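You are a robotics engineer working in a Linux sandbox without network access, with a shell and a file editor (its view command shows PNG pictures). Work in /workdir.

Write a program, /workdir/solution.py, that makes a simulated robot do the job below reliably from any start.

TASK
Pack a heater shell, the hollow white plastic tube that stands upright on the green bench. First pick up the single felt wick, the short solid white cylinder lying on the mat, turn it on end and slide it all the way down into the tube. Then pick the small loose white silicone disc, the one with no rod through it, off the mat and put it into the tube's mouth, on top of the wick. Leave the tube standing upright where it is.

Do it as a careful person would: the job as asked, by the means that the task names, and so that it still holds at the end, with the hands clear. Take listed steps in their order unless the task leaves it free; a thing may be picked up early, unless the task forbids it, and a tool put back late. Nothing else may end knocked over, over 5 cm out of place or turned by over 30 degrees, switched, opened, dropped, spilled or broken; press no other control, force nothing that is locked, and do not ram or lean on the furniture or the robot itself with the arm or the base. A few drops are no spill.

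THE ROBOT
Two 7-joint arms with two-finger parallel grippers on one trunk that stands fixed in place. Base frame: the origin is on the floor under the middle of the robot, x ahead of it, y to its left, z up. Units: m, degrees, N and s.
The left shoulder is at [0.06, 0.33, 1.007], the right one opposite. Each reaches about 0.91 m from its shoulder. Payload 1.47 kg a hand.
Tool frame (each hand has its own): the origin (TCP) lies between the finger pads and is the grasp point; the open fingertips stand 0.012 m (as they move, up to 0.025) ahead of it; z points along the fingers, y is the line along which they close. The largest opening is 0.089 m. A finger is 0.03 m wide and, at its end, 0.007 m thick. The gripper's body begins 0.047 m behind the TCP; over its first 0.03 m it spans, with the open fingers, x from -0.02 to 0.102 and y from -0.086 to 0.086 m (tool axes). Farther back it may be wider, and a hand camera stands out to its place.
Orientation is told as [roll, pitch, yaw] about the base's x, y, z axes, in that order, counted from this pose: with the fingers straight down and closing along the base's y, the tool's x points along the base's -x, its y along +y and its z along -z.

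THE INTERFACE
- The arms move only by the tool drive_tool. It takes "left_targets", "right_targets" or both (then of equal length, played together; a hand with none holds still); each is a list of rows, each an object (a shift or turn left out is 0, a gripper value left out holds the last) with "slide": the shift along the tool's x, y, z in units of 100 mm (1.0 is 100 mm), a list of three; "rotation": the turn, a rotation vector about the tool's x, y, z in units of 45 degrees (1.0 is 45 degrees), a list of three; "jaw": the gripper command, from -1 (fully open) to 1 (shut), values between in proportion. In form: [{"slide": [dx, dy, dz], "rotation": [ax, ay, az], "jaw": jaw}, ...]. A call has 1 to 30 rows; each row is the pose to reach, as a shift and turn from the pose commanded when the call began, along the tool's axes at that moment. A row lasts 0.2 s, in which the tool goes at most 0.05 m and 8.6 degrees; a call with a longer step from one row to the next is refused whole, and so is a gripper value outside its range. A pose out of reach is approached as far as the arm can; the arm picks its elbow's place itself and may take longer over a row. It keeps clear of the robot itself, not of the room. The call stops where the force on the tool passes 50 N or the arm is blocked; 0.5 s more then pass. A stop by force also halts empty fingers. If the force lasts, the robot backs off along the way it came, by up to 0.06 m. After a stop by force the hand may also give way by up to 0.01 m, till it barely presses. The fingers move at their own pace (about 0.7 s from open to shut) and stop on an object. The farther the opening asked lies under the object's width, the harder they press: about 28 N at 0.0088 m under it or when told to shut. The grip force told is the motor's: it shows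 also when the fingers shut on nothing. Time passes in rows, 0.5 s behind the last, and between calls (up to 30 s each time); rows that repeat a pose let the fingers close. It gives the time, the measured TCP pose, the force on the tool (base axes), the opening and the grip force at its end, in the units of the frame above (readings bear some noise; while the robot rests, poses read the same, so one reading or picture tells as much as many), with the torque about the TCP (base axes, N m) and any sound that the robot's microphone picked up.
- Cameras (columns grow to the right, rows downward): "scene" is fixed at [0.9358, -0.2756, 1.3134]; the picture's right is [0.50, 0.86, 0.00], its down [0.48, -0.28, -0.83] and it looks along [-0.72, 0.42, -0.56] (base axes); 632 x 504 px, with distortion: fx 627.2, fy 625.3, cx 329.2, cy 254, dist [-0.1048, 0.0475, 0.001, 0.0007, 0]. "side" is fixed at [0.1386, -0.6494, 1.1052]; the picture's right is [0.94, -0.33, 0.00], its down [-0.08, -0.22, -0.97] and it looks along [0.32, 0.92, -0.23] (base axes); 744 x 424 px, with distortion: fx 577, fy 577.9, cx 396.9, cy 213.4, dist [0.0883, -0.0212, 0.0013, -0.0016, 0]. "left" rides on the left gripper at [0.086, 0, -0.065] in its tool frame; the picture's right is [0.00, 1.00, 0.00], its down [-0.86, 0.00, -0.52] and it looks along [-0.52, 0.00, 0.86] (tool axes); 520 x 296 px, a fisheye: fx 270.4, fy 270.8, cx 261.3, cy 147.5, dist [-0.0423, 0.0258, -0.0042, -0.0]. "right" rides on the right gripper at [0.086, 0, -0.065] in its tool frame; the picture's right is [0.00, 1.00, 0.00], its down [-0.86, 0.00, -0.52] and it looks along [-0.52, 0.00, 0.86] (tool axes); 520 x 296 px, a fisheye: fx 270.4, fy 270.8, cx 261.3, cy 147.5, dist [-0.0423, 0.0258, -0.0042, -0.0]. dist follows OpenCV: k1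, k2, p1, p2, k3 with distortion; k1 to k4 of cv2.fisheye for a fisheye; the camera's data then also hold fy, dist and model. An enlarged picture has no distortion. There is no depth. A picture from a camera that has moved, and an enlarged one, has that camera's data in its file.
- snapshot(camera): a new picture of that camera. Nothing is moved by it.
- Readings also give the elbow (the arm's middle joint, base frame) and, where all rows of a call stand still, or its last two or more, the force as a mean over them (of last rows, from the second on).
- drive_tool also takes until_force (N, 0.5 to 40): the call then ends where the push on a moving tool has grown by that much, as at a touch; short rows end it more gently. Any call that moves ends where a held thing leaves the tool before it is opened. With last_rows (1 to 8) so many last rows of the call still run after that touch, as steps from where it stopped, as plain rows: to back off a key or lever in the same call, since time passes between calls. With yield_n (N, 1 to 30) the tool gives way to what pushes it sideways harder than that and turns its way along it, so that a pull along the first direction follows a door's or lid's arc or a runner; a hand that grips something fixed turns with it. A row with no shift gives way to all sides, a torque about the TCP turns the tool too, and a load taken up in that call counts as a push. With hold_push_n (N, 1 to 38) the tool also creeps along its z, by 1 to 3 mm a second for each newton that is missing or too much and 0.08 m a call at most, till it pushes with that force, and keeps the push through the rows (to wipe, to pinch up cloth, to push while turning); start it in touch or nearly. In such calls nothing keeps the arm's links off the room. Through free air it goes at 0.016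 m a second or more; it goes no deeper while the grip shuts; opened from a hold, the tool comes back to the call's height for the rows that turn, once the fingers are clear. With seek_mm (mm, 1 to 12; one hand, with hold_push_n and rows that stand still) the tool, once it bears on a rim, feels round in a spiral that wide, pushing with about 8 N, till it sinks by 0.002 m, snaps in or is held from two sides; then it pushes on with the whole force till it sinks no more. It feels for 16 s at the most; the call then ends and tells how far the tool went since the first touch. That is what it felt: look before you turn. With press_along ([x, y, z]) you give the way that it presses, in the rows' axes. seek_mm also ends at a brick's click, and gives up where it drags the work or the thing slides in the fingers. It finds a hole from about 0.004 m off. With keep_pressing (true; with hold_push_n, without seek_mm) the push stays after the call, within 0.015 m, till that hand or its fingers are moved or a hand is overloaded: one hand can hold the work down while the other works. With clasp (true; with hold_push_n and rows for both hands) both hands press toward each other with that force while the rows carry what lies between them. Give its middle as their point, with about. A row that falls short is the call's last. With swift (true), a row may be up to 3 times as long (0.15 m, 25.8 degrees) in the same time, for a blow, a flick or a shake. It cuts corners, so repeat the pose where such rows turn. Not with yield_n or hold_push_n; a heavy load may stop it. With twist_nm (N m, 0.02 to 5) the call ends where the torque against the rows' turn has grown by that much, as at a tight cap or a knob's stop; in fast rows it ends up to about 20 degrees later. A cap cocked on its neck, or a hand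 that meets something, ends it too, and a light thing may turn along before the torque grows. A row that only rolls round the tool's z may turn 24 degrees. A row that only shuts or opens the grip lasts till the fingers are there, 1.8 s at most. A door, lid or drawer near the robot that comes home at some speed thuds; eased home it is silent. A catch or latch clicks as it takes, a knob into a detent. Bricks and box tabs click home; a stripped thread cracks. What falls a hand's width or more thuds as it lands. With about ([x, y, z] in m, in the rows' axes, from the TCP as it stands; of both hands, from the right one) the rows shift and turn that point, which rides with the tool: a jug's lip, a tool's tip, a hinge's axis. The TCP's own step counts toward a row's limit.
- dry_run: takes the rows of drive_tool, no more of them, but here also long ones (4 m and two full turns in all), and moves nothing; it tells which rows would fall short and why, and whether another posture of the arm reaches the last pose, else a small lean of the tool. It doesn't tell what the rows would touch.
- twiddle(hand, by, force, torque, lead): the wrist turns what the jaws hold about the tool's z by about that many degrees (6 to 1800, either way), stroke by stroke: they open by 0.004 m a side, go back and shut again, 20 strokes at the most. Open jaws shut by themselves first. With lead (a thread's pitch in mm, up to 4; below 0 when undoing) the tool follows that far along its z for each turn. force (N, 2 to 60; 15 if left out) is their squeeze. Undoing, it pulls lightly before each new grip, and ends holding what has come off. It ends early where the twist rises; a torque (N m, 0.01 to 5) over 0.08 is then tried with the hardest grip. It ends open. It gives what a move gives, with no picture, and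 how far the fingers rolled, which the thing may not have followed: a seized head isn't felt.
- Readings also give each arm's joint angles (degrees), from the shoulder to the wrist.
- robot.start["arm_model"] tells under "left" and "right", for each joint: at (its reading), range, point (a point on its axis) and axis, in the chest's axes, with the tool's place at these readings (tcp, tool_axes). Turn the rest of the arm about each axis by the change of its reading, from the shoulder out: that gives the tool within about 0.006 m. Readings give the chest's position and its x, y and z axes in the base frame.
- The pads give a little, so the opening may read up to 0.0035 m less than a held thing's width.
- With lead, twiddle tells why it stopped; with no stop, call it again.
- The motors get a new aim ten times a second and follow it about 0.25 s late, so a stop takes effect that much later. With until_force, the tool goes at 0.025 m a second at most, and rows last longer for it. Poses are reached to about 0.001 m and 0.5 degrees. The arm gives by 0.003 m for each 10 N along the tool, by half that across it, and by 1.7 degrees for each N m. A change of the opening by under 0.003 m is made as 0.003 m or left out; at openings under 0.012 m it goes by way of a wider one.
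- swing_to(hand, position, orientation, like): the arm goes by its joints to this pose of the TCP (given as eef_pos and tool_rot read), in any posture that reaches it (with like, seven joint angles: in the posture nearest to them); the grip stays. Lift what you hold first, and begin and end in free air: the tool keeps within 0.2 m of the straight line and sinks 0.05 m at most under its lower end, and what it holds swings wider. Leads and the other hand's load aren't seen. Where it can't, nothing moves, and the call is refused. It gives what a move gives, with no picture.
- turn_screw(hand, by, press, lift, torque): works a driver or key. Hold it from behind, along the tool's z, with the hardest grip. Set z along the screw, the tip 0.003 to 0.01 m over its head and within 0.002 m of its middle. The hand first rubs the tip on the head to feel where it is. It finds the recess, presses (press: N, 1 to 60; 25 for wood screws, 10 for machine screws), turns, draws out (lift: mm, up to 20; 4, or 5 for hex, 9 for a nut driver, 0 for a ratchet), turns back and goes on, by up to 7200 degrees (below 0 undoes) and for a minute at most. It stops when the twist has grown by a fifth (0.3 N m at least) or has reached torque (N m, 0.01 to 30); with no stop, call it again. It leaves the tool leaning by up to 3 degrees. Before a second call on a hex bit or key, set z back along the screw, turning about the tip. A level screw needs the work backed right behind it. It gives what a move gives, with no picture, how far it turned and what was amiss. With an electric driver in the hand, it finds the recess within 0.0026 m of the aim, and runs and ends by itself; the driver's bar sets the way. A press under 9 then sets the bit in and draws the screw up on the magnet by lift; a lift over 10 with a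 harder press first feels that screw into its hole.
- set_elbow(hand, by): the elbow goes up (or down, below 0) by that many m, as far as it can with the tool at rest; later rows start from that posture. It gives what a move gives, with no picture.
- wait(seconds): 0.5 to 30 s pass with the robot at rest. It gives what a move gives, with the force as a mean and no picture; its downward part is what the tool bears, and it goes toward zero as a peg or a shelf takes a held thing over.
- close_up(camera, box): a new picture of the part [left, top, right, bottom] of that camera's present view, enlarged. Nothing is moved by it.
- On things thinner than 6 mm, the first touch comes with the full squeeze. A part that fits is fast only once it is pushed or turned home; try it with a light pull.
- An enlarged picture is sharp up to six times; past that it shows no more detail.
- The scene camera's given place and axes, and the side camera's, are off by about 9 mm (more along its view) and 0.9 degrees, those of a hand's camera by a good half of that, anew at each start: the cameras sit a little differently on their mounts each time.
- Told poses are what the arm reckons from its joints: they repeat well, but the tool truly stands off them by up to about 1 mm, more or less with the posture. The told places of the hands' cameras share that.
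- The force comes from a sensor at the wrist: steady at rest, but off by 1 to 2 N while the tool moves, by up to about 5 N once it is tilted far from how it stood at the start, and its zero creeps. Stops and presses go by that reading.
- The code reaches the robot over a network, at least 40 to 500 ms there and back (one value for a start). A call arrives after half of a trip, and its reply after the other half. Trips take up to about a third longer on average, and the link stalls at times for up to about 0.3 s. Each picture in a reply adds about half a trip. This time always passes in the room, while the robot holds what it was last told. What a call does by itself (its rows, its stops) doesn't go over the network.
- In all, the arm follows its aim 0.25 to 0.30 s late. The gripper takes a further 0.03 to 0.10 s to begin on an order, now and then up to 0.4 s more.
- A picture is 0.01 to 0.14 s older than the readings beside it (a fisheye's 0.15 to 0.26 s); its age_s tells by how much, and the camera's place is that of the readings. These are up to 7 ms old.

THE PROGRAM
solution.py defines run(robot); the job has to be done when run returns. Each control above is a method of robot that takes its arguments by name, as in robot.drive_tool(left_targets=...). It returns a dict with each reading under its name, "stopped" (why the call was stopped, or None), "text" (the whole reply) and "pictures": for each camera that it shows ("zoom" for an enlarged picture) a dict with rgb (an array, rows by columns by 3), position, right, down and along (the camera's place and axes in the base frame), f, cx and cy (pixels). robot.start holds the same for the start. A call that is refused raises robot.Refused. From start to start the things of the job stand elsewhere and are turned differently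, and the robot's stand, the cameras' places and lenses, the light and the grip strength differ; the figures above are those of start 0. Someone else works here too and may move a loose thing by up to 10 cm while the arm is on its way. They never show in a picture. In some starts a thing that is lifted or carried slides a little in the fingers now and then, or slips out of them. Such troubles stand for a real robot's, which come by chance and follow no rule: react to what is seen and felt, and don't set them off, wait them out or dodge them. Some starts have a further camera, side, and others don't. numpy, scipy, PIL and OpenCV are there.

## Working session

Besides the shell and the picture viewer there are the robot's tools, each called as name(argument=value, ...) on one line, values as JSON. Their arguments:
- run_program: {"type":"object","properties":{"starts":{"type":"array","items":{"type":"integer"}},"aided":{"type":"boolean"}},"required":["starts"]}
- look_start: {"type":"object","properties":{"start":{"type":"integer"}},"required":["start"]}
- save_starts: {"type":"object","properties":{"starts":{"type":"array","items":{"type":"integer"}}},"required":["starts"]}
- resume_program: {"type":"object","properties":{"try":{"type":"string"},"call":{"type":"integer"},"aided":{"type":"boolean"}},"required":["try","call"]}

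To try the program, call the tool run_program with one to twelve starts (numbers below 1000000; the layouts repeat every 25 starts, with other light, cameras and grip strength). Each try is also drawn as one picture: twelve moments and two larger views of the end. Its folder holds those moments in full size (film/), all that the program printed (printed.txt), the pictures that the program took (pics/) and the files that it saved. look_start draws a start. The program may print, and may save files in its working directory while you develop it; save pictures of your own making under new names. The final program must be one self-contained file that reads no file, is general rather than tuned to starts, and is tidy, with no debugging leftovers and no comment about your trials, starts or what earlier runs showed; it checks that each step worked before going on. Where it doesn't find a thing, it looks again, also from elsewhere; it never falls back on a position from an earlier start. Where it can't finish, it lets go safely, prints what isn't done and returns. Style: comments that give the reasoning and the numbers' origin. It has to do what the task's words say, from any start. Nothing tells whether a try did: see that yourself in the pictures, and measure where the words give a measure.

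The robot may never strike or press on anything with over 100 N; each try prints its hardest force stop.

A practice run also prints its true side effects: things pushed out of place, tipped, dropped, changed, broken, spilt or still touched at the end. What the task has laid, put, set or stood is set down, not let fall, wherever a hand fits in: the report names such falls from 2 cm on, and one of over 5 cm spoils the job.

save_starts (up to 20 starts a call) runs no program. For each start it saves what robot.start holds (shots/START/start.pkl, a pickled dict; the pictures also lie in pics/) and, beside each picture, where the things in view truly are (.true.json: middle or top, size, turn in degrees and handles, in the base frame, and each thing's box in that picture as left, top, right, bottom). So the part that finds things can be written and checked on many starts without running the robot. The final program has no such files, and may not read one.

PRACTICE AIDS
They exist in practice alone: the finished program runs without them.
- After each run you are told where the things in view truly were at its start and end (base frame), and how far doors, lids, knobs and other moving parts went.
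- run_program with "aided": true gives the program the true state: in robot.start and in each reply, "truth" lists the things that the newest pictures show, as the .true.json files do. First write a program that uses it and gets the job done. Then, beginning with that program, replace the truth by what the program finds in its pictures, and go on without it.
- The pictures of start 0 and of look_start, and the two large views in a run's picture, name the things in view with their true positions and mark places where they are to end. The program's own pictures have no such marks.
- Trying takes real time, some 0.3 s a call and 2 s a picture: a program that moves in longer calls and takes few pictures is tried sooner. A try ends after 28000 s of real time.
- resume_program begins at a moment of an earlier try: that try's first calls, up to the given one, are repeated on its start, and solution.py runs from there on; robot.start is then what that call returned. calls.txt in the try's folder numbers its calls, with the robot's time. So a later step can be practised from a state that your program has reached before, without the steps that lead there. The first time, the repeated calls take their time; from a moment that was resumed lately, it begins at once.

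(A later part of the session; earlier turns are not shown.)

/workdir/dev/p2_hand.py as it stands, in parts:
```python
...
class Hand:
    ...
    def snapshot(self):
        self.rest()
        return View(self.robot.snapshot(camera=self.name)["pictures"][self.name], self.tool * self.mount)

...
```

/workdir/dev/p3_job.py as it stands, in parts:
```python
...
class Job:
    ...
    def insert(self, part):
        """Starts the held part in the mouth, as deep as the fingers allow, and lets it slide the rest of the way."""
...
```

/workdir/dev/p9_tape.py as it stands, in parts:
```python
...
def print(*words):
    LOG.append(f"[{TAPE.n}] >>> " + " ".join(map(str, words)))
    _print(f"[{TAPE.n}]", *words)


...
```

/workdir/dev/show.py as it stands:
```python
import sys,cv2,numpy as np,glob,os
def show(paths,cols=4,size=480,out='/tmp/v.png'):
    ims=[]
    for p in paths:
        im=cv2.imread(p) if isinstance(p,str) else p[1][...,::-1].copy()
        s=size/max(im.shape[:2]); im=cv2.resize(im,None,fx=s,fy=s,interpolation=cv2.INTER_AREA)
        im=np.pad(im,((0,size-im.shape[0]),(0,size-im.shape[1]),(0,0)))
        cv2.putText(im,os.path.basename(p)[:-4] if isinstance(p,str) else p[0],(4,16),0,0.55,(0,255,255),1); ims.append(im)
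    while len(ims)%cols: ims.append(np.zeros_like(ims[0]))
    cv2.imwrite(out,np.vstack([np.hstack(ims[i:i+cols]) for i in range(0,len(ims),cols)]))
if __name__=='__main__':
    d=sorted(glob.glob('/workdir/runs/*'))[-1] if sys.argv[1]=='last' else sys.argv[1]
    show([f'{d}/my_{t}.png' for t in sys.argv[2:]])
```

View /tmp/v.png

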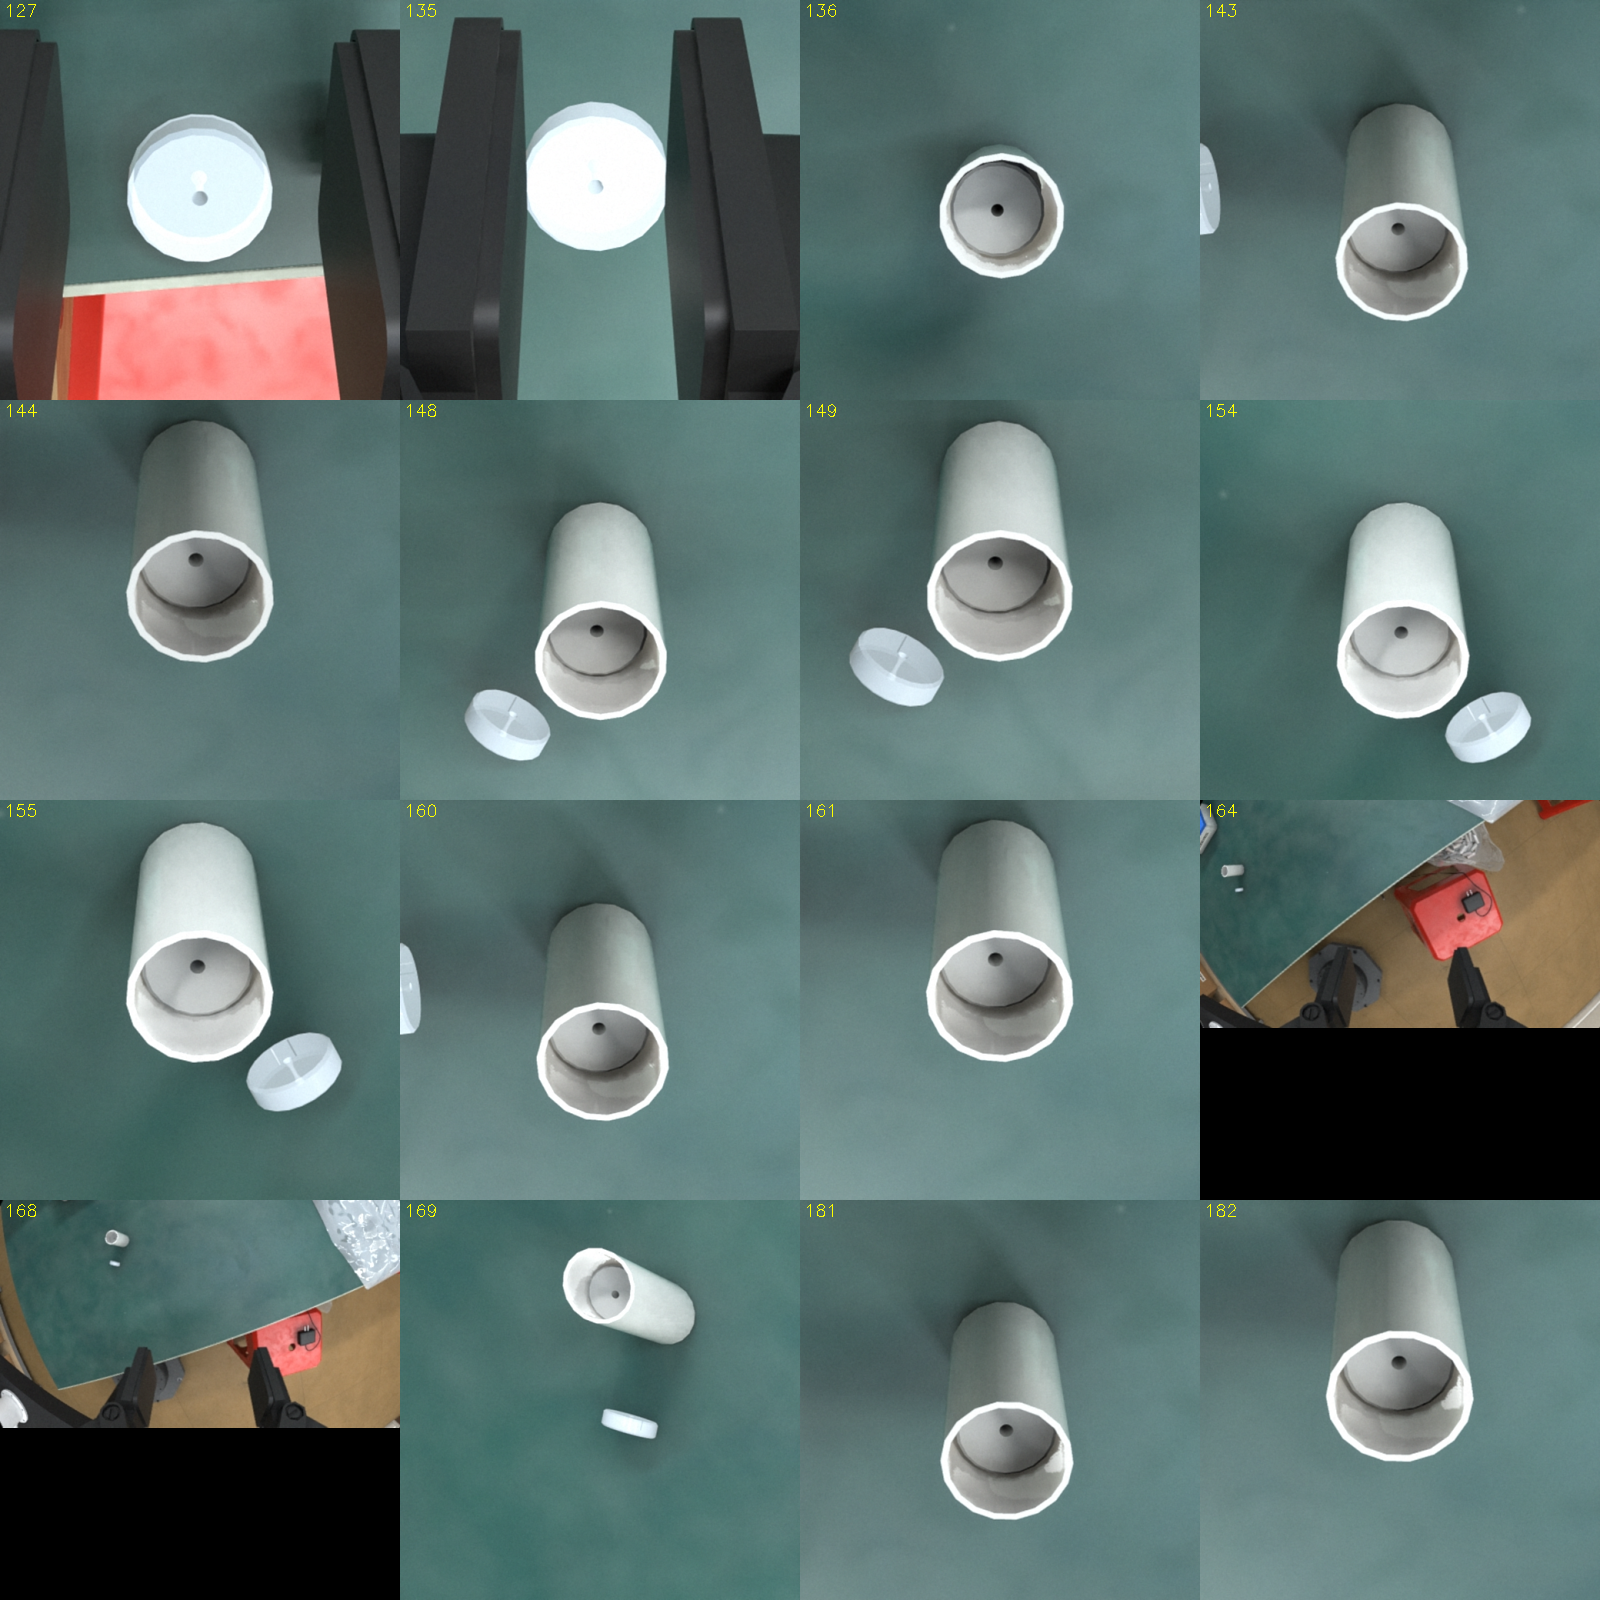

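```bash
cd /workdir && cp solution.py dev/final_v2.py && cat dev/build.py && ls dev && python3 dev/build.py && diff <(cat solution.py) dev/final_v2.py | head -120
```

```text
"""build.py [final] [extra.py] [resume=RUN:N]"""
import sys,re,glob
def source(extra=(),resume=None,final=False):
    s=''.join(open(f'/workdir/dev/{p}.py').read() for p in('p1_vision','p2_hand','p3_job'))
    if final:
        return re.sub(r'(?m)^ *note\(.*\n','',s)
    for e in extra: s+='\n\n'+open(e).read()
    return s+f'\nRESUME = {resume or ()}\n'+open('/workdir/dev/p9_tape.py').read()
def folder(run): return sorted(glob.glob(f'/workdir/runs/{run}*'))[-1]
if __name__=='__main__':
    a=sys.argv[1:]; resume=None
    for x in a:
        if x.startswith('resume='):
            r,n=x[7:].split(':'); resume=(folder(r)+'/tape.pkl',int(n))
    s=source([x for x in a if x.endswith('.py')],resume,'final' in a)
    compile(s,'solution.py','exec'); open('/workdir/solution.py','w').write(s); print(len(s.splitlines()),'lines')
ba.py
ba2.py
base.py
build.py
collect_seated.py
e1.py
e2.py
e3.py
e4.py
final_v1.py
final_v2.py
fit0.py
joints.py
old
old3
old5
old6
old7
old8
p1_vision.py
p2_hand.py
p3_job.py
p9_tape.py
pics.py
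raw.py
regress.py
replay.py
seated
show.py
stats.py
topview.py
viz.py
x1.py
x2.py
x3.py
x4.py
x5.py
x6.py
x7.py
1206 lines
541d540
<             note("settle", miss * 1000)
694d692
<         note("measure", part.name, fit.pose.p * 1000, fit.pose.axis, fit.support)
775d772
<         note("calibrated", len(seen), step[:3] * 1000, np.degrees(step[3:]), rim * 1000, abs(solved.fun).max())
822d818
<         note("grip", self.hand.name, self.hand.angles(min(options, key=cost)[1].R), 60 + cost(min(options, key=cost)))
843d838
<         note("floor", floor * 1000)
873d867
<         note("misjudged", misjudged * 1000)
878d871
<         note("gripped", hand.width * 1000, hand.squeeze)
886d878
<         note("held", self.held.p * 1000, upright_lean(self.held))
903d894
<         note("in hand", (hand.tool.inverse() * fit.pose).p * 1000, upright_lean(hand.tool.inverse() * fit.pose), fit.support)
924d914
<         note("rim", (fit.pose.p - rim.p) * 1000, fit.support, "part at", ((hand.tool * self.held).p - fit.pose.p - UP * part.length / 2) * 1000)
962d951
<         note("entered", entered * 1000, "of", free * 1000, hand.readings["stopped"], "off", self.off_centre() * 1000, np.array(hand.readings[hand.name + "_contact_force"]), "squeeze", squeeze, hand.squeeze)
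971d959
<         note("shallow, off", self.off_centre() * 1000)
1017d1004
<             note("seated", part.name, (fit.pose.p - expected.p) * 1000, angle_between(fit.pose.axis, UP), fit.support)
1023d1009
<                 note("askew", (askew[-1].pose.p - tube.p) * 1000, angle_between(askew[-1].pose.axis, UP), bearing(askew[-1].pose.axis), askew[-1].support)
1045d1030
<         note("lay flat", hand.name, away, azimuth, disc.p * 1000, disc.axis)
1052d1036
<             note("by its faces", hand.width * 1000, hand.squeeze)
1117,1206d1100
< 
< RESUME = ()
< 
< 
< # ---------------------------------------------------------------- development only
< import pickle as _pickle, traceback as _traceback
< 
< 
< def angle_between(a, b):
<     return np.degrees(np.arccos(np.clip(unit(a) @ unit(b), -1.0, 1.0)))
< 
< 
< def _pack(reply):
<     reply = dict(reply)
<     if reply.get("pictures"):
<         reply["pictures"] = {k: dict(p, rgb=cv2.imencode(".png", np.asarray(p["rgb"]))[1]) for k, p in reply["pictures"].items()}
<     return reply
< 
< 
< def _unpack(reply):
<     reply = dict(reply)
<     if reply.get("pictures"):
<         reply["pictures"] = {k: dict(p, rgb=cv2.imdecode(p["rgb"], 1)) for k, p in reply["pictures"].items()}
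<     return reply
< 
< 
< class TapeEnd(BaseException):
<     pass
< 
< 
< class Tape:
<     """Records every reply; feeds the first `count` replies of an earlier tape back before going live."""
< 
<     def __init__(self, robot, path=None, count=0):
<         self.live, self.count, self.n = robot, count, 0
<         self.old = _pickle.load(open(path, "rb")) if path else None
<         self.start = _unpack(self.old[0][2]) if path else robot.start
<         self.tape = [("start", {}, _pack(self.start))]
<         self.Refused = robot.Refused if robot else RuntimeError
< 
<     def __getattr__(self, name):
<         def call(**kw):
<             self.n += 1
<             if self.n <= self.count and self.n < len(self.old):
<                 if self.old[self.n][0] != name:
<                     print("TAPE DIVERGES at", self.n, name, self.old[self.n][0])
<                     raise TapeEnd()
<                 self.tape.append(self.old[self.n])
<                 self.last = _unpack(self.old[self.n][2])
<                 return self.last
<             if self.live is None:
<                 raise TapeEnd()
<             self.last = getattr(self.live, name)(**kw)
<             self.tape.append((name, kw, _pack(self.last)))
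<             return self.last
<         return call
< 
< 
< TAPE = None
< QUIET = False
< 
< 
< def note(*words):
<     if TAPE.live is None or TAPE.n >= TAPE.count:
<         LOG.append(" ".join(str(x) for x in [f"[{TAPE.n}]"] + [np.round(w, 2).tolist() if isinstance(w, (np.ndarray, float, np.floating)) else w for w in words]))
<         if TAPE.live is None:
<             _print(LOG[-1])
< 
< 
< LOG = []
< _print = print
< 
< 
< def print(*words):
<     LOG.append(f"[{TAPE.n}] >>> " + " ".join(map(str, words)))
<     _print(f"[{TAPE.n}]", *words)
< 
< 
< _run = run
< 
< 
< def run(robot):
<     global TAPE
<     TAPE = Tape(robot, *RESUME)
<     try:
<         _run(TAPE)
<     finally:
```

run_program(starts=[453])

```text
start 453: the program ran to its end; ended at 246 s after 173 calls; force stops 0; side effects: none; picture: runs/040_start453/film.png
truly, at the start (base frame, m): fibre wick middle [0.544, 0.05, 0.758], turned 45.0 degrees; first shell bore top [0.651, 0.085, 0.752], turned -45.0 degrees; plastic shell middle [0.651, 0.085, 0.775], turned -45.0 degrees; sleeve tub lid middle [0.743, 0.247, 0.798], turned -44.0 degrees; sleeve tub middle [0.743, 0.247, 0.775], turned -44.0 degrees
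truly, at the end (base frame, m): fibre wick middle [0.65, 0.085, 0.77], turned 170.0 degrees; first shell bore top [0.651, 0.085, 0.752], turned -45.0 degrees; silicone disc middle [0.65, 0.085, 0.791], turned -14.0 degrees
truly, parts that move: middle third small parts cabinet drawer slides from 0 (shut) to 125 (open) mm: 0 at the start, 0 to 0 on the way, 0 at the end; bottom third small parts cabinet drawer slides from 0 (shut) to 125 (open) mm: 0 at the start, 0 to 0 on the way, 0 at the end; middle second small parts cabinet drawer slides from 0 (shut) to 125 (open) mm: 0 at the start, 0 to 0 on the way, 0 at the end; middle right small parts cabinet drawer slides from 0 (shut) to 125 (open) mm: 0 at the start, 0 to 0 on the way, 0 at the end; top third small parts cabinet drawer slides from 0 (shut) to 125 (open) mm: 0 at the start, 0 to 0 on the way, 0 at the end; bottom second small parts cabinet drawer slides from 0 (shut) to 125 (open) mm: 0 at the start, 0 to 0 on the way, 0 at the end; bottom right small parts cabinet drawer slides from 0 (shut) to 125 (open) mm: 0 at the start, 0 to 0 on the way, 0 at the end
[100] While packing the disc: the right arm stopped: stopped in row 11 (right hand): the held thing left the tool; the commanded pose is now the measured one
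[172] Done: the wick is at the bottom of the tube and the disc lies on it.
```

```bash
cd /workdir && cat > solution.py <<'E'
def run(robot):
    s = robot.start
    print(s["text"][:900])
    for k in ("right_eef_pos","right_tool_rot","right_joint angles","right_contact_force","right_elbow","stopped"):
        print(k, s.get(k))
    robot.snapshot(camera="scene"); robot.snapshot(camera="right"); robot.snapshot(camera="side")
E
sed -n 1,200p runs/040_start453/log.txt 2>/dev/null | tail -40
```

```text
[95] misjudged [0.0, 0.0, -0.43]
[97] settle [-0.32, -0.16, 0.1]
[98] gripped 17.0 10.8
[98] held [-11.82, 0.0, 24.58] 20.0
[100] >>> While packing the disc: the right arm stopped: stopped in row 11 (right hand): the held thing left the tool; the commanded pose is now the measured one
[105] measure tube [649.78, 85.37, 798.92] [0.0, -0.01, 1.0] 0.97
[106] seated disc [0.1, 0.55, -2.71] 7.6 0.39
[106] askew [-0.84, -0.65, -2.96] 66.7 -66.49 0.21
[110] measure tube [650.02, 85.51, 798.62] [-0.0, -0.0, 1.0] 0.98
[111] seated disc [-0.34, -0.43, -6.22] 4.37 0.79
[111] askew [-0.46, -1.25, -2.97] 63.36 -159.95 0.34
[115] measure tube [650.07, 84.79, 798.73] [-0.0, 0.0, 1.0] 0.99
[116] seated disc [-0.31, -0.69, -2.1] 7.58 0.43
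[116] askew [2.14, 0.74, -2.98] 75.85 150.65 0.3
[120] measure tube [650.01, 85.78, 798.81] [0.0, -0.01, 1.0] 0.97
[121] seated disc [-0.02, 0.6, -3.41] 3.26 0.42
[121] askew [-0.2, -1.2, -3.01] 66.59 -56.95 0.18
[125] measure disc [586.28, 43.43, 751.64] [-0.01, 0.01, 1.0] 1.0
[131] measure disc [585.86, 44.18, 751.89] [-0.02, 0.01, 1.0] 1.0
[131] grip right [40.0, 20.0] 0.14
[135] measure disc [585.26, 43.91, 751.56] [-0.0, -0.0, 1.0] 0.96
[138] floor -1.12
[141] measure disc [585.08, 43.54, 751.48] [-0.0, -0.0, 1.0] 0.99
[141] misjudged [0.0, 0.0, 0.08]
[143] settle [0.12, 0.2, -0.04]
[144] gripped 17.0 10.6
[144] held [-12.22, 0.0, 24.1] 20.3
[148] in hand [-12.67, -0.02, 24.24] 20.41 0.98
[149] rim [-0.1, -0.43, -0.4] 1.0 part at [-41.16, -28.58, 17.6]
[153] in hand [-12.63, -0.02, 24.2] 20.41 1.0
[154] rim [0.02, -0.22, -0.32] 1.0 part at [-0.06, 0.55, 12.78]
[156] settle [-0.28, -0.41, 0.16]
[158] settle [0.21, 0.74, -0.44]
[160] settle [0.11, 0.14, -0.04]
[161] in hand [-12.54, -0.04, 24.16] 20.2 1.0
[164] in hand [-12.47, -0.0, 24.04] 20.03 0.96
[164] entered 0.28 of 1.01 None off 0.45 [0.3, -0.2, 2.0] squeeze 10.5 16.4
[171] measure tube [649.8, 85.63, 798.63] [0.0, -0.01, 1.0] 0.97
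[172] seated disc [-0.4, 0.16, -0.39] 0.62 1.0
[172] >>> Done: the wick is at the bottom of the tube and the disc lies on it.
```

resume_program(try="039_start453", call=145)

```text
start 453: the program ran to its end; ended at 210 s after 3 calls; force stops 0; side effects: none; picture: runs/041_start453/film.png
truly, at the start (base frame, m): fibre wick middle [0.544, 0.05, 0.758], turned 45.0 degrees; first shell bore top [0.651, 0.085, 0.752], turned -45.0 degrees; plastic shell middle [0.651, 0.085, 0.775], turned -45.0 degrees; sleeve tub lid middle [0.743, 0.247, 0.798], turned -44.0 degrees; sleeve tub middle [0.743, 0.247, 0.775], turned -44.0 degrees
truly, at the end (base frame, m): fibre wick middle [0.65, 0.086, 0.77], turned 172.0 degrees; first shell bore top [0.65, 0.085, 0.752], turned -45.0 degrees; plastic shell middle [0.65, 0.085, 0.775], turned -45.0 degrees; sleeve tub lid middle [0.743, 0.247, 0.798], turned -44.0 degrees; sleeve tub middle [0.743, 0.247, 0.775], turned -44.0 degrees; finished heater unit middle [0.941, -0.026, 0.757], turned 45.0 degrees; finished heater unit middle [0.968, 0.005, 0.757], turned 49.0 degrees; finished heater unit middle [0.998, 0.037, 0.757], turned 42.0 degrees; finished heater unit middle [1.023, 0.066, 0.757], turned 44.0 degrees; plastic shell middle [0.775, 0.486, 0.869], turned 45.0 degrees; bottom third small parts cabinet drawer middle [0.943, 0.38, 0.79], slid to 0.0 (shut 0.0, open 0.125); middle third small parts cabinet drawer middle [0.943, 0.38, 0.887], slid to 0.0 (shut 0.0, open 0.125)
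truly, parts that move: middle third small parts cabinet drawer slides from 0 (shut) to 125 (open) mm: 0 at the start, 0 to 0 on the way, 0 at the end; bottom third small parts cabinet drawer slides from 0 (shut) to 125 (open) mm: 0 at the start, 0 to 0 on the way, 0 at the end; middle second small parts cabinet drawer slides from 0 (shut) to 125 (open) mm: 0 at the start, 0 to 0 on the way, 0 at the end; middle right small parts cabinet drawer slides from 0 (shut) to 125 (open) mm: 0 at the start, 0 to 0 on the way, 0 at the end; top third small parts cabinet drawer slides from 0 (shut) to 125 (open) mm: 0 at the start, 0 to 0 on the way, 0 at the end; bottom second small parts cabinet drawer slides from 0 (shut) to 125 (open) mm: 0 at the start, 0 to 0 on the way, 0 at the end; bottom right small parts cabinet drawer slides from 0 (shut) to 125 (open) mm: 0 at the start, 0 to 0 on the way, 0 at the end
time: 208.9
left_eef_pos: [0.3498, 0.3999, 1.1004]
left_tool_rot: [0.0, 10.0, 159.9]
left_contact_force: [0.4, -0.1, 0.3]
left_wrist_torque: [0.01, 0.05, -0.01]
left_width: 0.0887
left_finger_force: 0.1
left_joint angles: [31.5, -51.5, -29.1, 131.6, -20.7, 85.8, -10.1]
left_elbow: [-0.0979, 0.4569, 1.225]
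right_eef_pos: [0.6113, 0.0833, 0.8297]
right_tool_rot: [-0.1, 19.8, -82.4]
right_contact_force: [0.1, 0.5, 1.1]
right_wrist_torque: [-0.1, 0.01, 0.01]
right_width: 0.0288
right_finger_force: 0.1
right_joint angles: [15.6, 48.4, 23.9, 76.8, 0.8, 49.3, -67.3]
right_elbow: [0.2961, -0.2421, 1.166]
right joints allow a turn about the tool's z of: [260.0, -130.0]
chest position: [-0.0, -0.0001, 1.0068]
chest axes: [[1.0, 0.0, 0.0001], [0.0, 1.0, 0.0], [-0.0001, 0.0, 1.0]]
right_eef_pos [0.6113, 0.0833, 0.8297]
right_tool_rot [-0.1, 19.8, -82.4]
right_joint angles [15.6, 48.4, 23.9, 76.8, 0.8, 49.3, -67.3]
right_contact_force [0.1, 0.5, 1.1]
right_elbow [0.2961, -0.2421, 1.166]
stopped None
```

resume_program(try="039_start453", call=146)

```text
start 453: the program ran to its end; ended at 212 s after 3 calls; force stops 0; side effects: work disc is still touched; picture: runs/042_start453/film.png
truly, at the start (base frame, m): fibre wick middle [0.544, 0.05, 0.758], turned 45.0 degrees; first shell bore top [0.651, 0.085, 0.752], turned -45.0 degrees; plastic shell middle [0.651, 0.085, 0.775], turned -45.0 degrees; sleeve tub lid middle [0.743, 0.247, 0.798], turned -44.0 degrees; sleeve tub middle [0.743, 0.247, 0.775], turned -44.0 degrees
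truly, at the end (base frame, m): fibre wick middle [0.651, 0.085, 0.77], turned 179.0 degrees; first shell bore top [0.651, 0.085, 0.752], turned -41.0 degrees; silicone disc middle [0.605, 0.08, 0.759], turned 30.0 degrees; plastic shell middle [0.651, 0.085, 0.775], turned -41.0 degrees; sleeve tub lid middle [0.743, 0.247, 0.798], turned -44.0 degrees; sleeve tub middle [0.743, 0.247, 0.775], turned -44.0 degrees; finished heater unit middle [0.941, -0.026, 0.757], turned 45.0 degrees; finished heater unit middle [0.968, 0.005, 0.757], turned 49.0 degrees; finished heater unit middle [0.998, 0.037, 0.757], turned 42.0 degrees; finished heater unit middle [1.023, 0.066, 0.757], turned 44.0 degrees; plastic shell middle [0.775, 0.486, 0.869], turned 45.0 degrees; bottom third small parts cabinet drawer middle [0.943, 0.38, 0.79], slid to 0.0 (shut 0.0, open 0.125); finished heater unit middle [1.051, 0.096, 0.757], turned 50.0 degrees; bottom second small parts cabinet drawer middle [0.874, 0.448, 0.79], slid to 0.0 (shut 0.0, open 0.125)
truly, parts that move: bottom third small parts cabinet drawer slides from 0 (shut) to 125 (open) mm: 0 at the start, 0 to 0 on the way, 0 at the end; middle third small parts cabinet drawer slides from 0 (shut) to 125 (open) mm: 0 at the start, 0 to 0 on the way, 0 at the end; bottom second small parts cabinet drawer slides from 0 (shut) to 125 (open) mm: 0 at the start, 0 to 0 on the way, 0 at the end; middle second small parts cabinet drawer slides from 0 (shut) to 125 (open) mm: 0 at the start, 0 to 0 on the way, 0 at the end
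time: 210.5
left_eef_pos: [0.3494, 0.3998, 1.1006]
left_tool_rot: [0.0, 10.0, 159.9]
left_contact_force: [0.5, -0.2, 0.2]
left_wrist_torque: [0.04, 0.07, 0.0]
left_width: 0.0887
left_finger_force: 0.1
left_joint angles: [31.5, -51.5, -29.1, 131.6, -20.7, 85.8, -10.1]
left_elbow: [-0.0979, 0.4569, 1.225]
right_eef_pos: [0.6178, 0.0875, 0.8114]
right_tool_rot: [2.5, 20.5, -81.8]
right_contact_force: [-0.6, 0.5, 21.3]
right_wrist_torque: [0.05, -0.39, -0.02]
right_width: 0.0307
right_finger_force: 1.0
right_joint angles: [15.8, 50.0, 23.7, 78.0, 0.1, 44.3, -67.9]
right_elbow: [0.3001, -0.2401, 1.158]
right joints allow a turn about the tool's z of: [270.0, -130.0]
chest position: [-0.0003, -0.0002, 1.0068]
chest axes: [[1.0, 0.0, 0.0005], [0.0, 1.0, 0.0001], [-0.0005, -0.0001, 1.0]]
right_eef_pos [0.6178, 0.0875, 0.8114]
right_tool_rot [2.5, 20.5, -81.8]
right_joint angles [15.8, 50.0, 23.7, 78.0, 0.1, 44.3, -67.9]
right_contact_force [-0.6, 0.5, 21.3]
right_elbow [0.3001, -0.2401, 1.158]
stopped None
```

resume_program(try="039_start453", call=147)

```text
start 453: the program ran to its end; ended at 213 s after 3 calls; force stops 0; side effects: none; picture: runs/043_start453/film.png
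truly, at the start (base frame, m): fibre wick middle [0.544, 0.05, 0.758], turned 45.0 degrees; first shell bore top [0.651, 0.085, 0.752], turned -45.0 degrees; plastic shell middle [0.651, 0.085, 0.775], turned -45.0 degrees; sleeve tub lid middle [0.743, 0.247, 0.798], turned -44.0 degrees; sleeve tub middle [0.743, 0.247, 0.775], turned -44.0 degrees
truly, at the end (base frame, m): fibre wick middle [0.651, 0.085, 0.77], turned 179.0 degrees; first shell bore top [0.651, 0.085, 0.752], turned -41.0 degrees; silicone disc middle [0.599, 0.08, 0.753], turned 18.0 degrees; plastic shell middle [0.651, 0.085, 0.775], turned -41.0 degrees; sleeve tub lid middle [0.743, 0.247, 0.798], turned -44.0 degrees; sleeve tub middle [0.743, 0.247, 0.775], turned -44.0 degrees; finished heater unit middle [0.941, -0.026, 0.757], turned 45.0 degrees; finished heater unit middle [0.968, 0.005, 0.757], turned 49.0 degrees; finished heater unit middle [0.998, 0.037, 0.757], turned 42.0 degrees; finished heater unit middle [1.023, 0.066, 0.757], turned 44.0 degrees; plastic shell middle [0.775, 0.486, 0.869], turned 45.0 degrees; middle third small parts cabinet drawer middle [0.943, 0.38, 0.887], slid to 0.0 (shut 0.0, open 0.125); bottom third small parts cabinet drawer middle [0.943, 0.38, 0.79], slid to 0.0 (shut 0.0, open 0.125); middle second small parts cabinet drawer middle [0.874, 0.448, 0.887], slid to 0.0 (shut 0.0, open 0.125)
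truly, parts that move: bottom third small parts cabinet drawer slides from 0 (shut) to 125 (open) mm: 0 at the start, 0 to 0 on the way, 0 at the end; middle third small parts cabinet drawer slides from 0 (shut) to 125 (open) mm: 0 at the start, 0 to 0 on the way, 0 at the end; bottom second small parts cabinet drawer slides from 0 (shut) to 125 (open) mm: 0 at the start, 0 to 0 on the way, 0 at the end; middle second small parts cabinet drawer slides from 0 (shut) to 125 (open) mm: 0 at the start, 0 to 0 on the way, 0 at the end
time: 211.6
left_eef_pos: [0.35, 0.3999, 1.1003]
left_tool_rot: [0.0, 10.0, 159.9]
left_contact_force: [0.4, -0.3, -0.1]
left_wrist_torque: [0.05, 0.05, -0.01]
left_width: 0.0887
left_finger_force: 0.1
left_joint angles: [31.5, -51.5, -29.1, 131.6, -20.7, 85.8, -10.1]
left_elbow: [-0.0979, 0.4569, 1.225]
right_eef_pos: [0.6144, 0.084, 0.8517]
right_tool_rot: [-0.1, 19.8, -82.5]
right_contact_force: [-0.1, 0.2, -0.7]
right_wrist_torque: [-0.01, 0.0, 0.0]
right_width: 0.0288
right_finger_force: 0.1
right_joint angles: [15.5, 47.3, 24.2, 74.8, 0.6, 52.3, -66.6]
right_elbow: [0.2931, -0.2431, 1.17]
right joints allow a turn about the tool's z of: [260.0, -130.0]
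chest position: [0.0002, -0.0001, 1.0068]
chest axes: [[1.0, 0.0, -0.0001], [0.0, 1.0, 0.0], [0.0001, 0.0, 1.0]]
right_eef_pos [0.6144, 0.084, 0.8517]
right_tool_rot [-0.1, 19.8, -82.5]
right_joint angles [15.5, 47.3, 24.2, 74.8, 0.6, 52.3, -66.6]
right_contact_force [-0.1, 0.2, -0.7]
right_elbow [0.2931, -0.2431, 1.17]
stopped None
```

```bash
cd /workdir && ls runs/042_start453/pics runs/041_start453/pics; python3 - <<'E'
import sys,glob,cv2; sys.path.insert(0,'/workdir/dev')
from show import show
ims=[]
for r in ('041','042','043'):
    for f in sorted(glob.glob(f'runs/{r}_start453/pics/*.png')):
        if '000_' in f: continue
        im=cv2.imread(f)[...,::-1].copy()
        if 'scene' in f: im=im[190:330,360:500].copy()
        ims.append((r+' '+f.split('/')[-1],im))
show(ims,3,520)
E
```

```text
runs/041_start453/pics:
175_scene.json
175_scene.png
176_right.json
176_right.png
177_side.json
177_side.png

runs/042_start453/pics:
177_scene.json
177_scene.png
178_right.json
178_right.png
179_side.json
179_side.png
```

View /tmp/v.png

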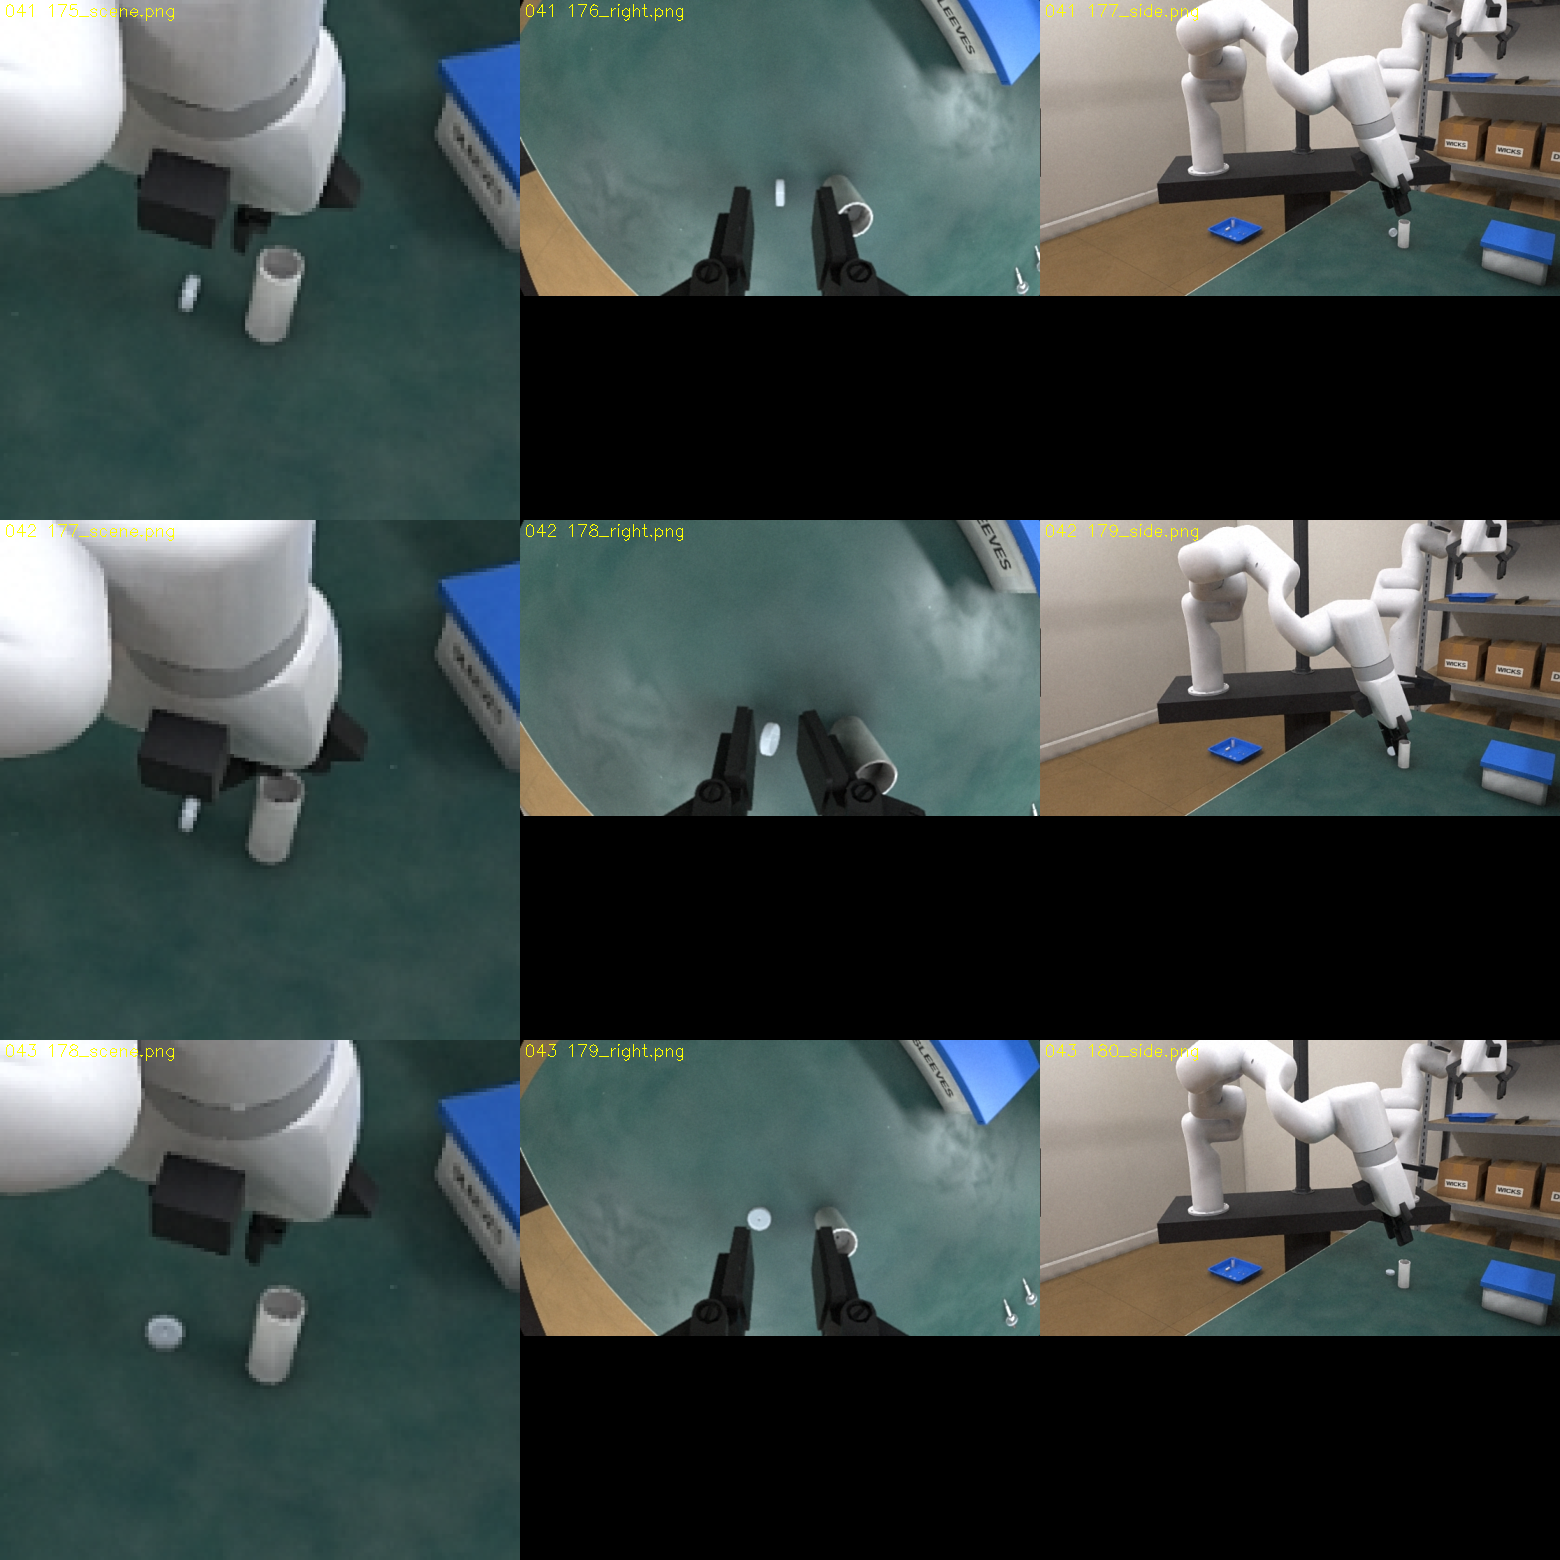

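```bash
cd /workdir && for f in x5 x6 x7 x2; do echo "=== $f"; cat dev/$f.py | head -50; done; tail -12 dev/p9_tape.py; grep -n "def lay_flat" -A 42 dev/p3_job.py | head -5
```

```text
=== x5
# test only: injected mishaps
import zlib
_insert = Job.insert
_done = set()
def insert(self, part):
    hand = self.hand
    if part not in _done:
        _done.add(part)
        if part is WICK:
            if MISHAP == "low":
                hand.open(0.04)
            elif MISHAP in ("high", "stand"):
                foot = self.places[WICK].p
                gap = 0.068 if MISHAP == "high" else 0.001
                hand.travel(over_mouth(hand, part, self.held, np.r_[foot[:2], BENCH], max(gap, 0.04)))
                if MISHAP == "stand":
                    hand.feel(over_mouth(hand, part, self.held, np.r_[foot[:2], BENCH], 0.0), step=2 * MM)
                    hand.open(0.04)
                    hand.go(hand.aim.moved(UP * 0.05), step=0.01)
                else:
                    hand.go(over_mouth(hand, part, self.held, np.r_[foot[:2], BENCH], gap))
                    hand.open(0.04)
        if MISHAP == "tube":
            self.places[TUBE] = self.places[TUBE].moved([0.04, -0.06, 0] if part is WICK else [-0.05, 0.03, 0])
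    _insert(self, part)
Job.insert = insert
=== x6
# test only: release of the disc with an offset
import json
_insert = Job.insert
def insert(self, part):
    if part is WICK:
        return _insert(self, part)
    hand = self.hand
    def over(gap, back=0.0):
        return over_mouth(hand, part, self.held, self.places[TUBE].p, gap, back)
    hand.travel(over(0.018, 0.05)); self.see_held(part); self.see_rim(part, 15 * MM)
    hand.go(over(0.018)); hand.go(over(0.012)); self.see_held(part); self.see_rim(part, 4 * MM)
    todo = json.load(open("/tmp/todo.json")); off, way, gap = todo.pop(0); json.dump(todo, open("/tmp/todo.json", "w"))
    shift = heading(hand.outward(self.rim()) + way) * off * MM
    hand.settle(over(gap * MM).moved(shift), 0.2 * MM, 0.35 * MM)
    self.see_held(part)
    a = ((hand.tool * self.held).p - self.rim() - UP * part.length / 2) * 1000
    self.see_rim(part, 1.5 * MM, 0.35)
    b = ((hand.tool * self.held).p - self.rim() - UP * part.length / 2) * 1000
    hand.open(2 * part.radius + 8 * MM); self.held = None
    hand.go(hand.aim.moved(UP * 0.03), step=0.01)
    print("asked", off, way, gap, "far", a.round(2), np.hypot(*a[:2]).round(2), "near", b.round(2), np.hypot(*b[:2]).round(2))
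    raise TapeEnd()
Job.insert = insert
_r = run
def run(robot):
    job = Job(robot)
    try:
        job.pack(WICK); job.pack(DISC)
    except TapeEnd:
        job.hand.park()
=== x7
# test only: descents of the disc aimed off-centre, never let go of
_descend = Job.descend
_ways = [0, 90, 180, 270, 45]
def descend(self, part):
    if part is DISC and _ways:
        way = _ways.pop(0); rim = self.places[TUBE]
        self.places[TUBE] = rim.moved(heading(self.hand.outward(rim.p) + way) * 1.3 * MM)
        print("way", way, "would let go:", _descend(self, part))
        self.places[TUBE] = rim
        return False
    return _descend(self, part)
Job.descend = descend
=== x2
def run(robot):
    job = Job(robot)
    job.find(TUBE); job.find(WICK); job.find(DISC)
    hand = job.hands[0]
    job.calibrate(hand)
    for part in (WICK, DISC, TUBE):
        pose = job.places[part]
        if part is not TUBE:
            job.overlook(hand, pose.p); pose = job.spot(hand, part)[0]
        for around, lean, height in ((-80, 10, 0.045), (-40, 0, 0.045), (0, 15, 0.045), (60, 40, 0.05), (60, 10, 0.03), (100, -10, 0.05), (100, 20, 0.10)):
            tool = placed(pose.p + UP * height, attitude(hand.outward(pose.p) + around, lean))
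            hand.travel(tool)
            job.measure(hand, part, [pose], 10 * MM)
_run = run


def run(robot):
    global TAPE
    TAPE = Tape(robot, *RESUME)
    try:
        _run(TAPE)
    finally:
        if robot:
            _pickle.dump(TAPE.tape, open("tape.pkl", "wb"))
            open("log.txt", "w").write("\n".join(LOG) + "\n")
454:    def lay_flat(self, disc):
455-        """Deals with a disc that has fallen on its edge: the fingers straddle its top, and one strokes it over.
456-
457-        In the bore a stroke would only tip the light tube along. There the disc is first taken by the 5 mm
458-        of its faces that stand over the rim, and set down where the wick lay."""
```

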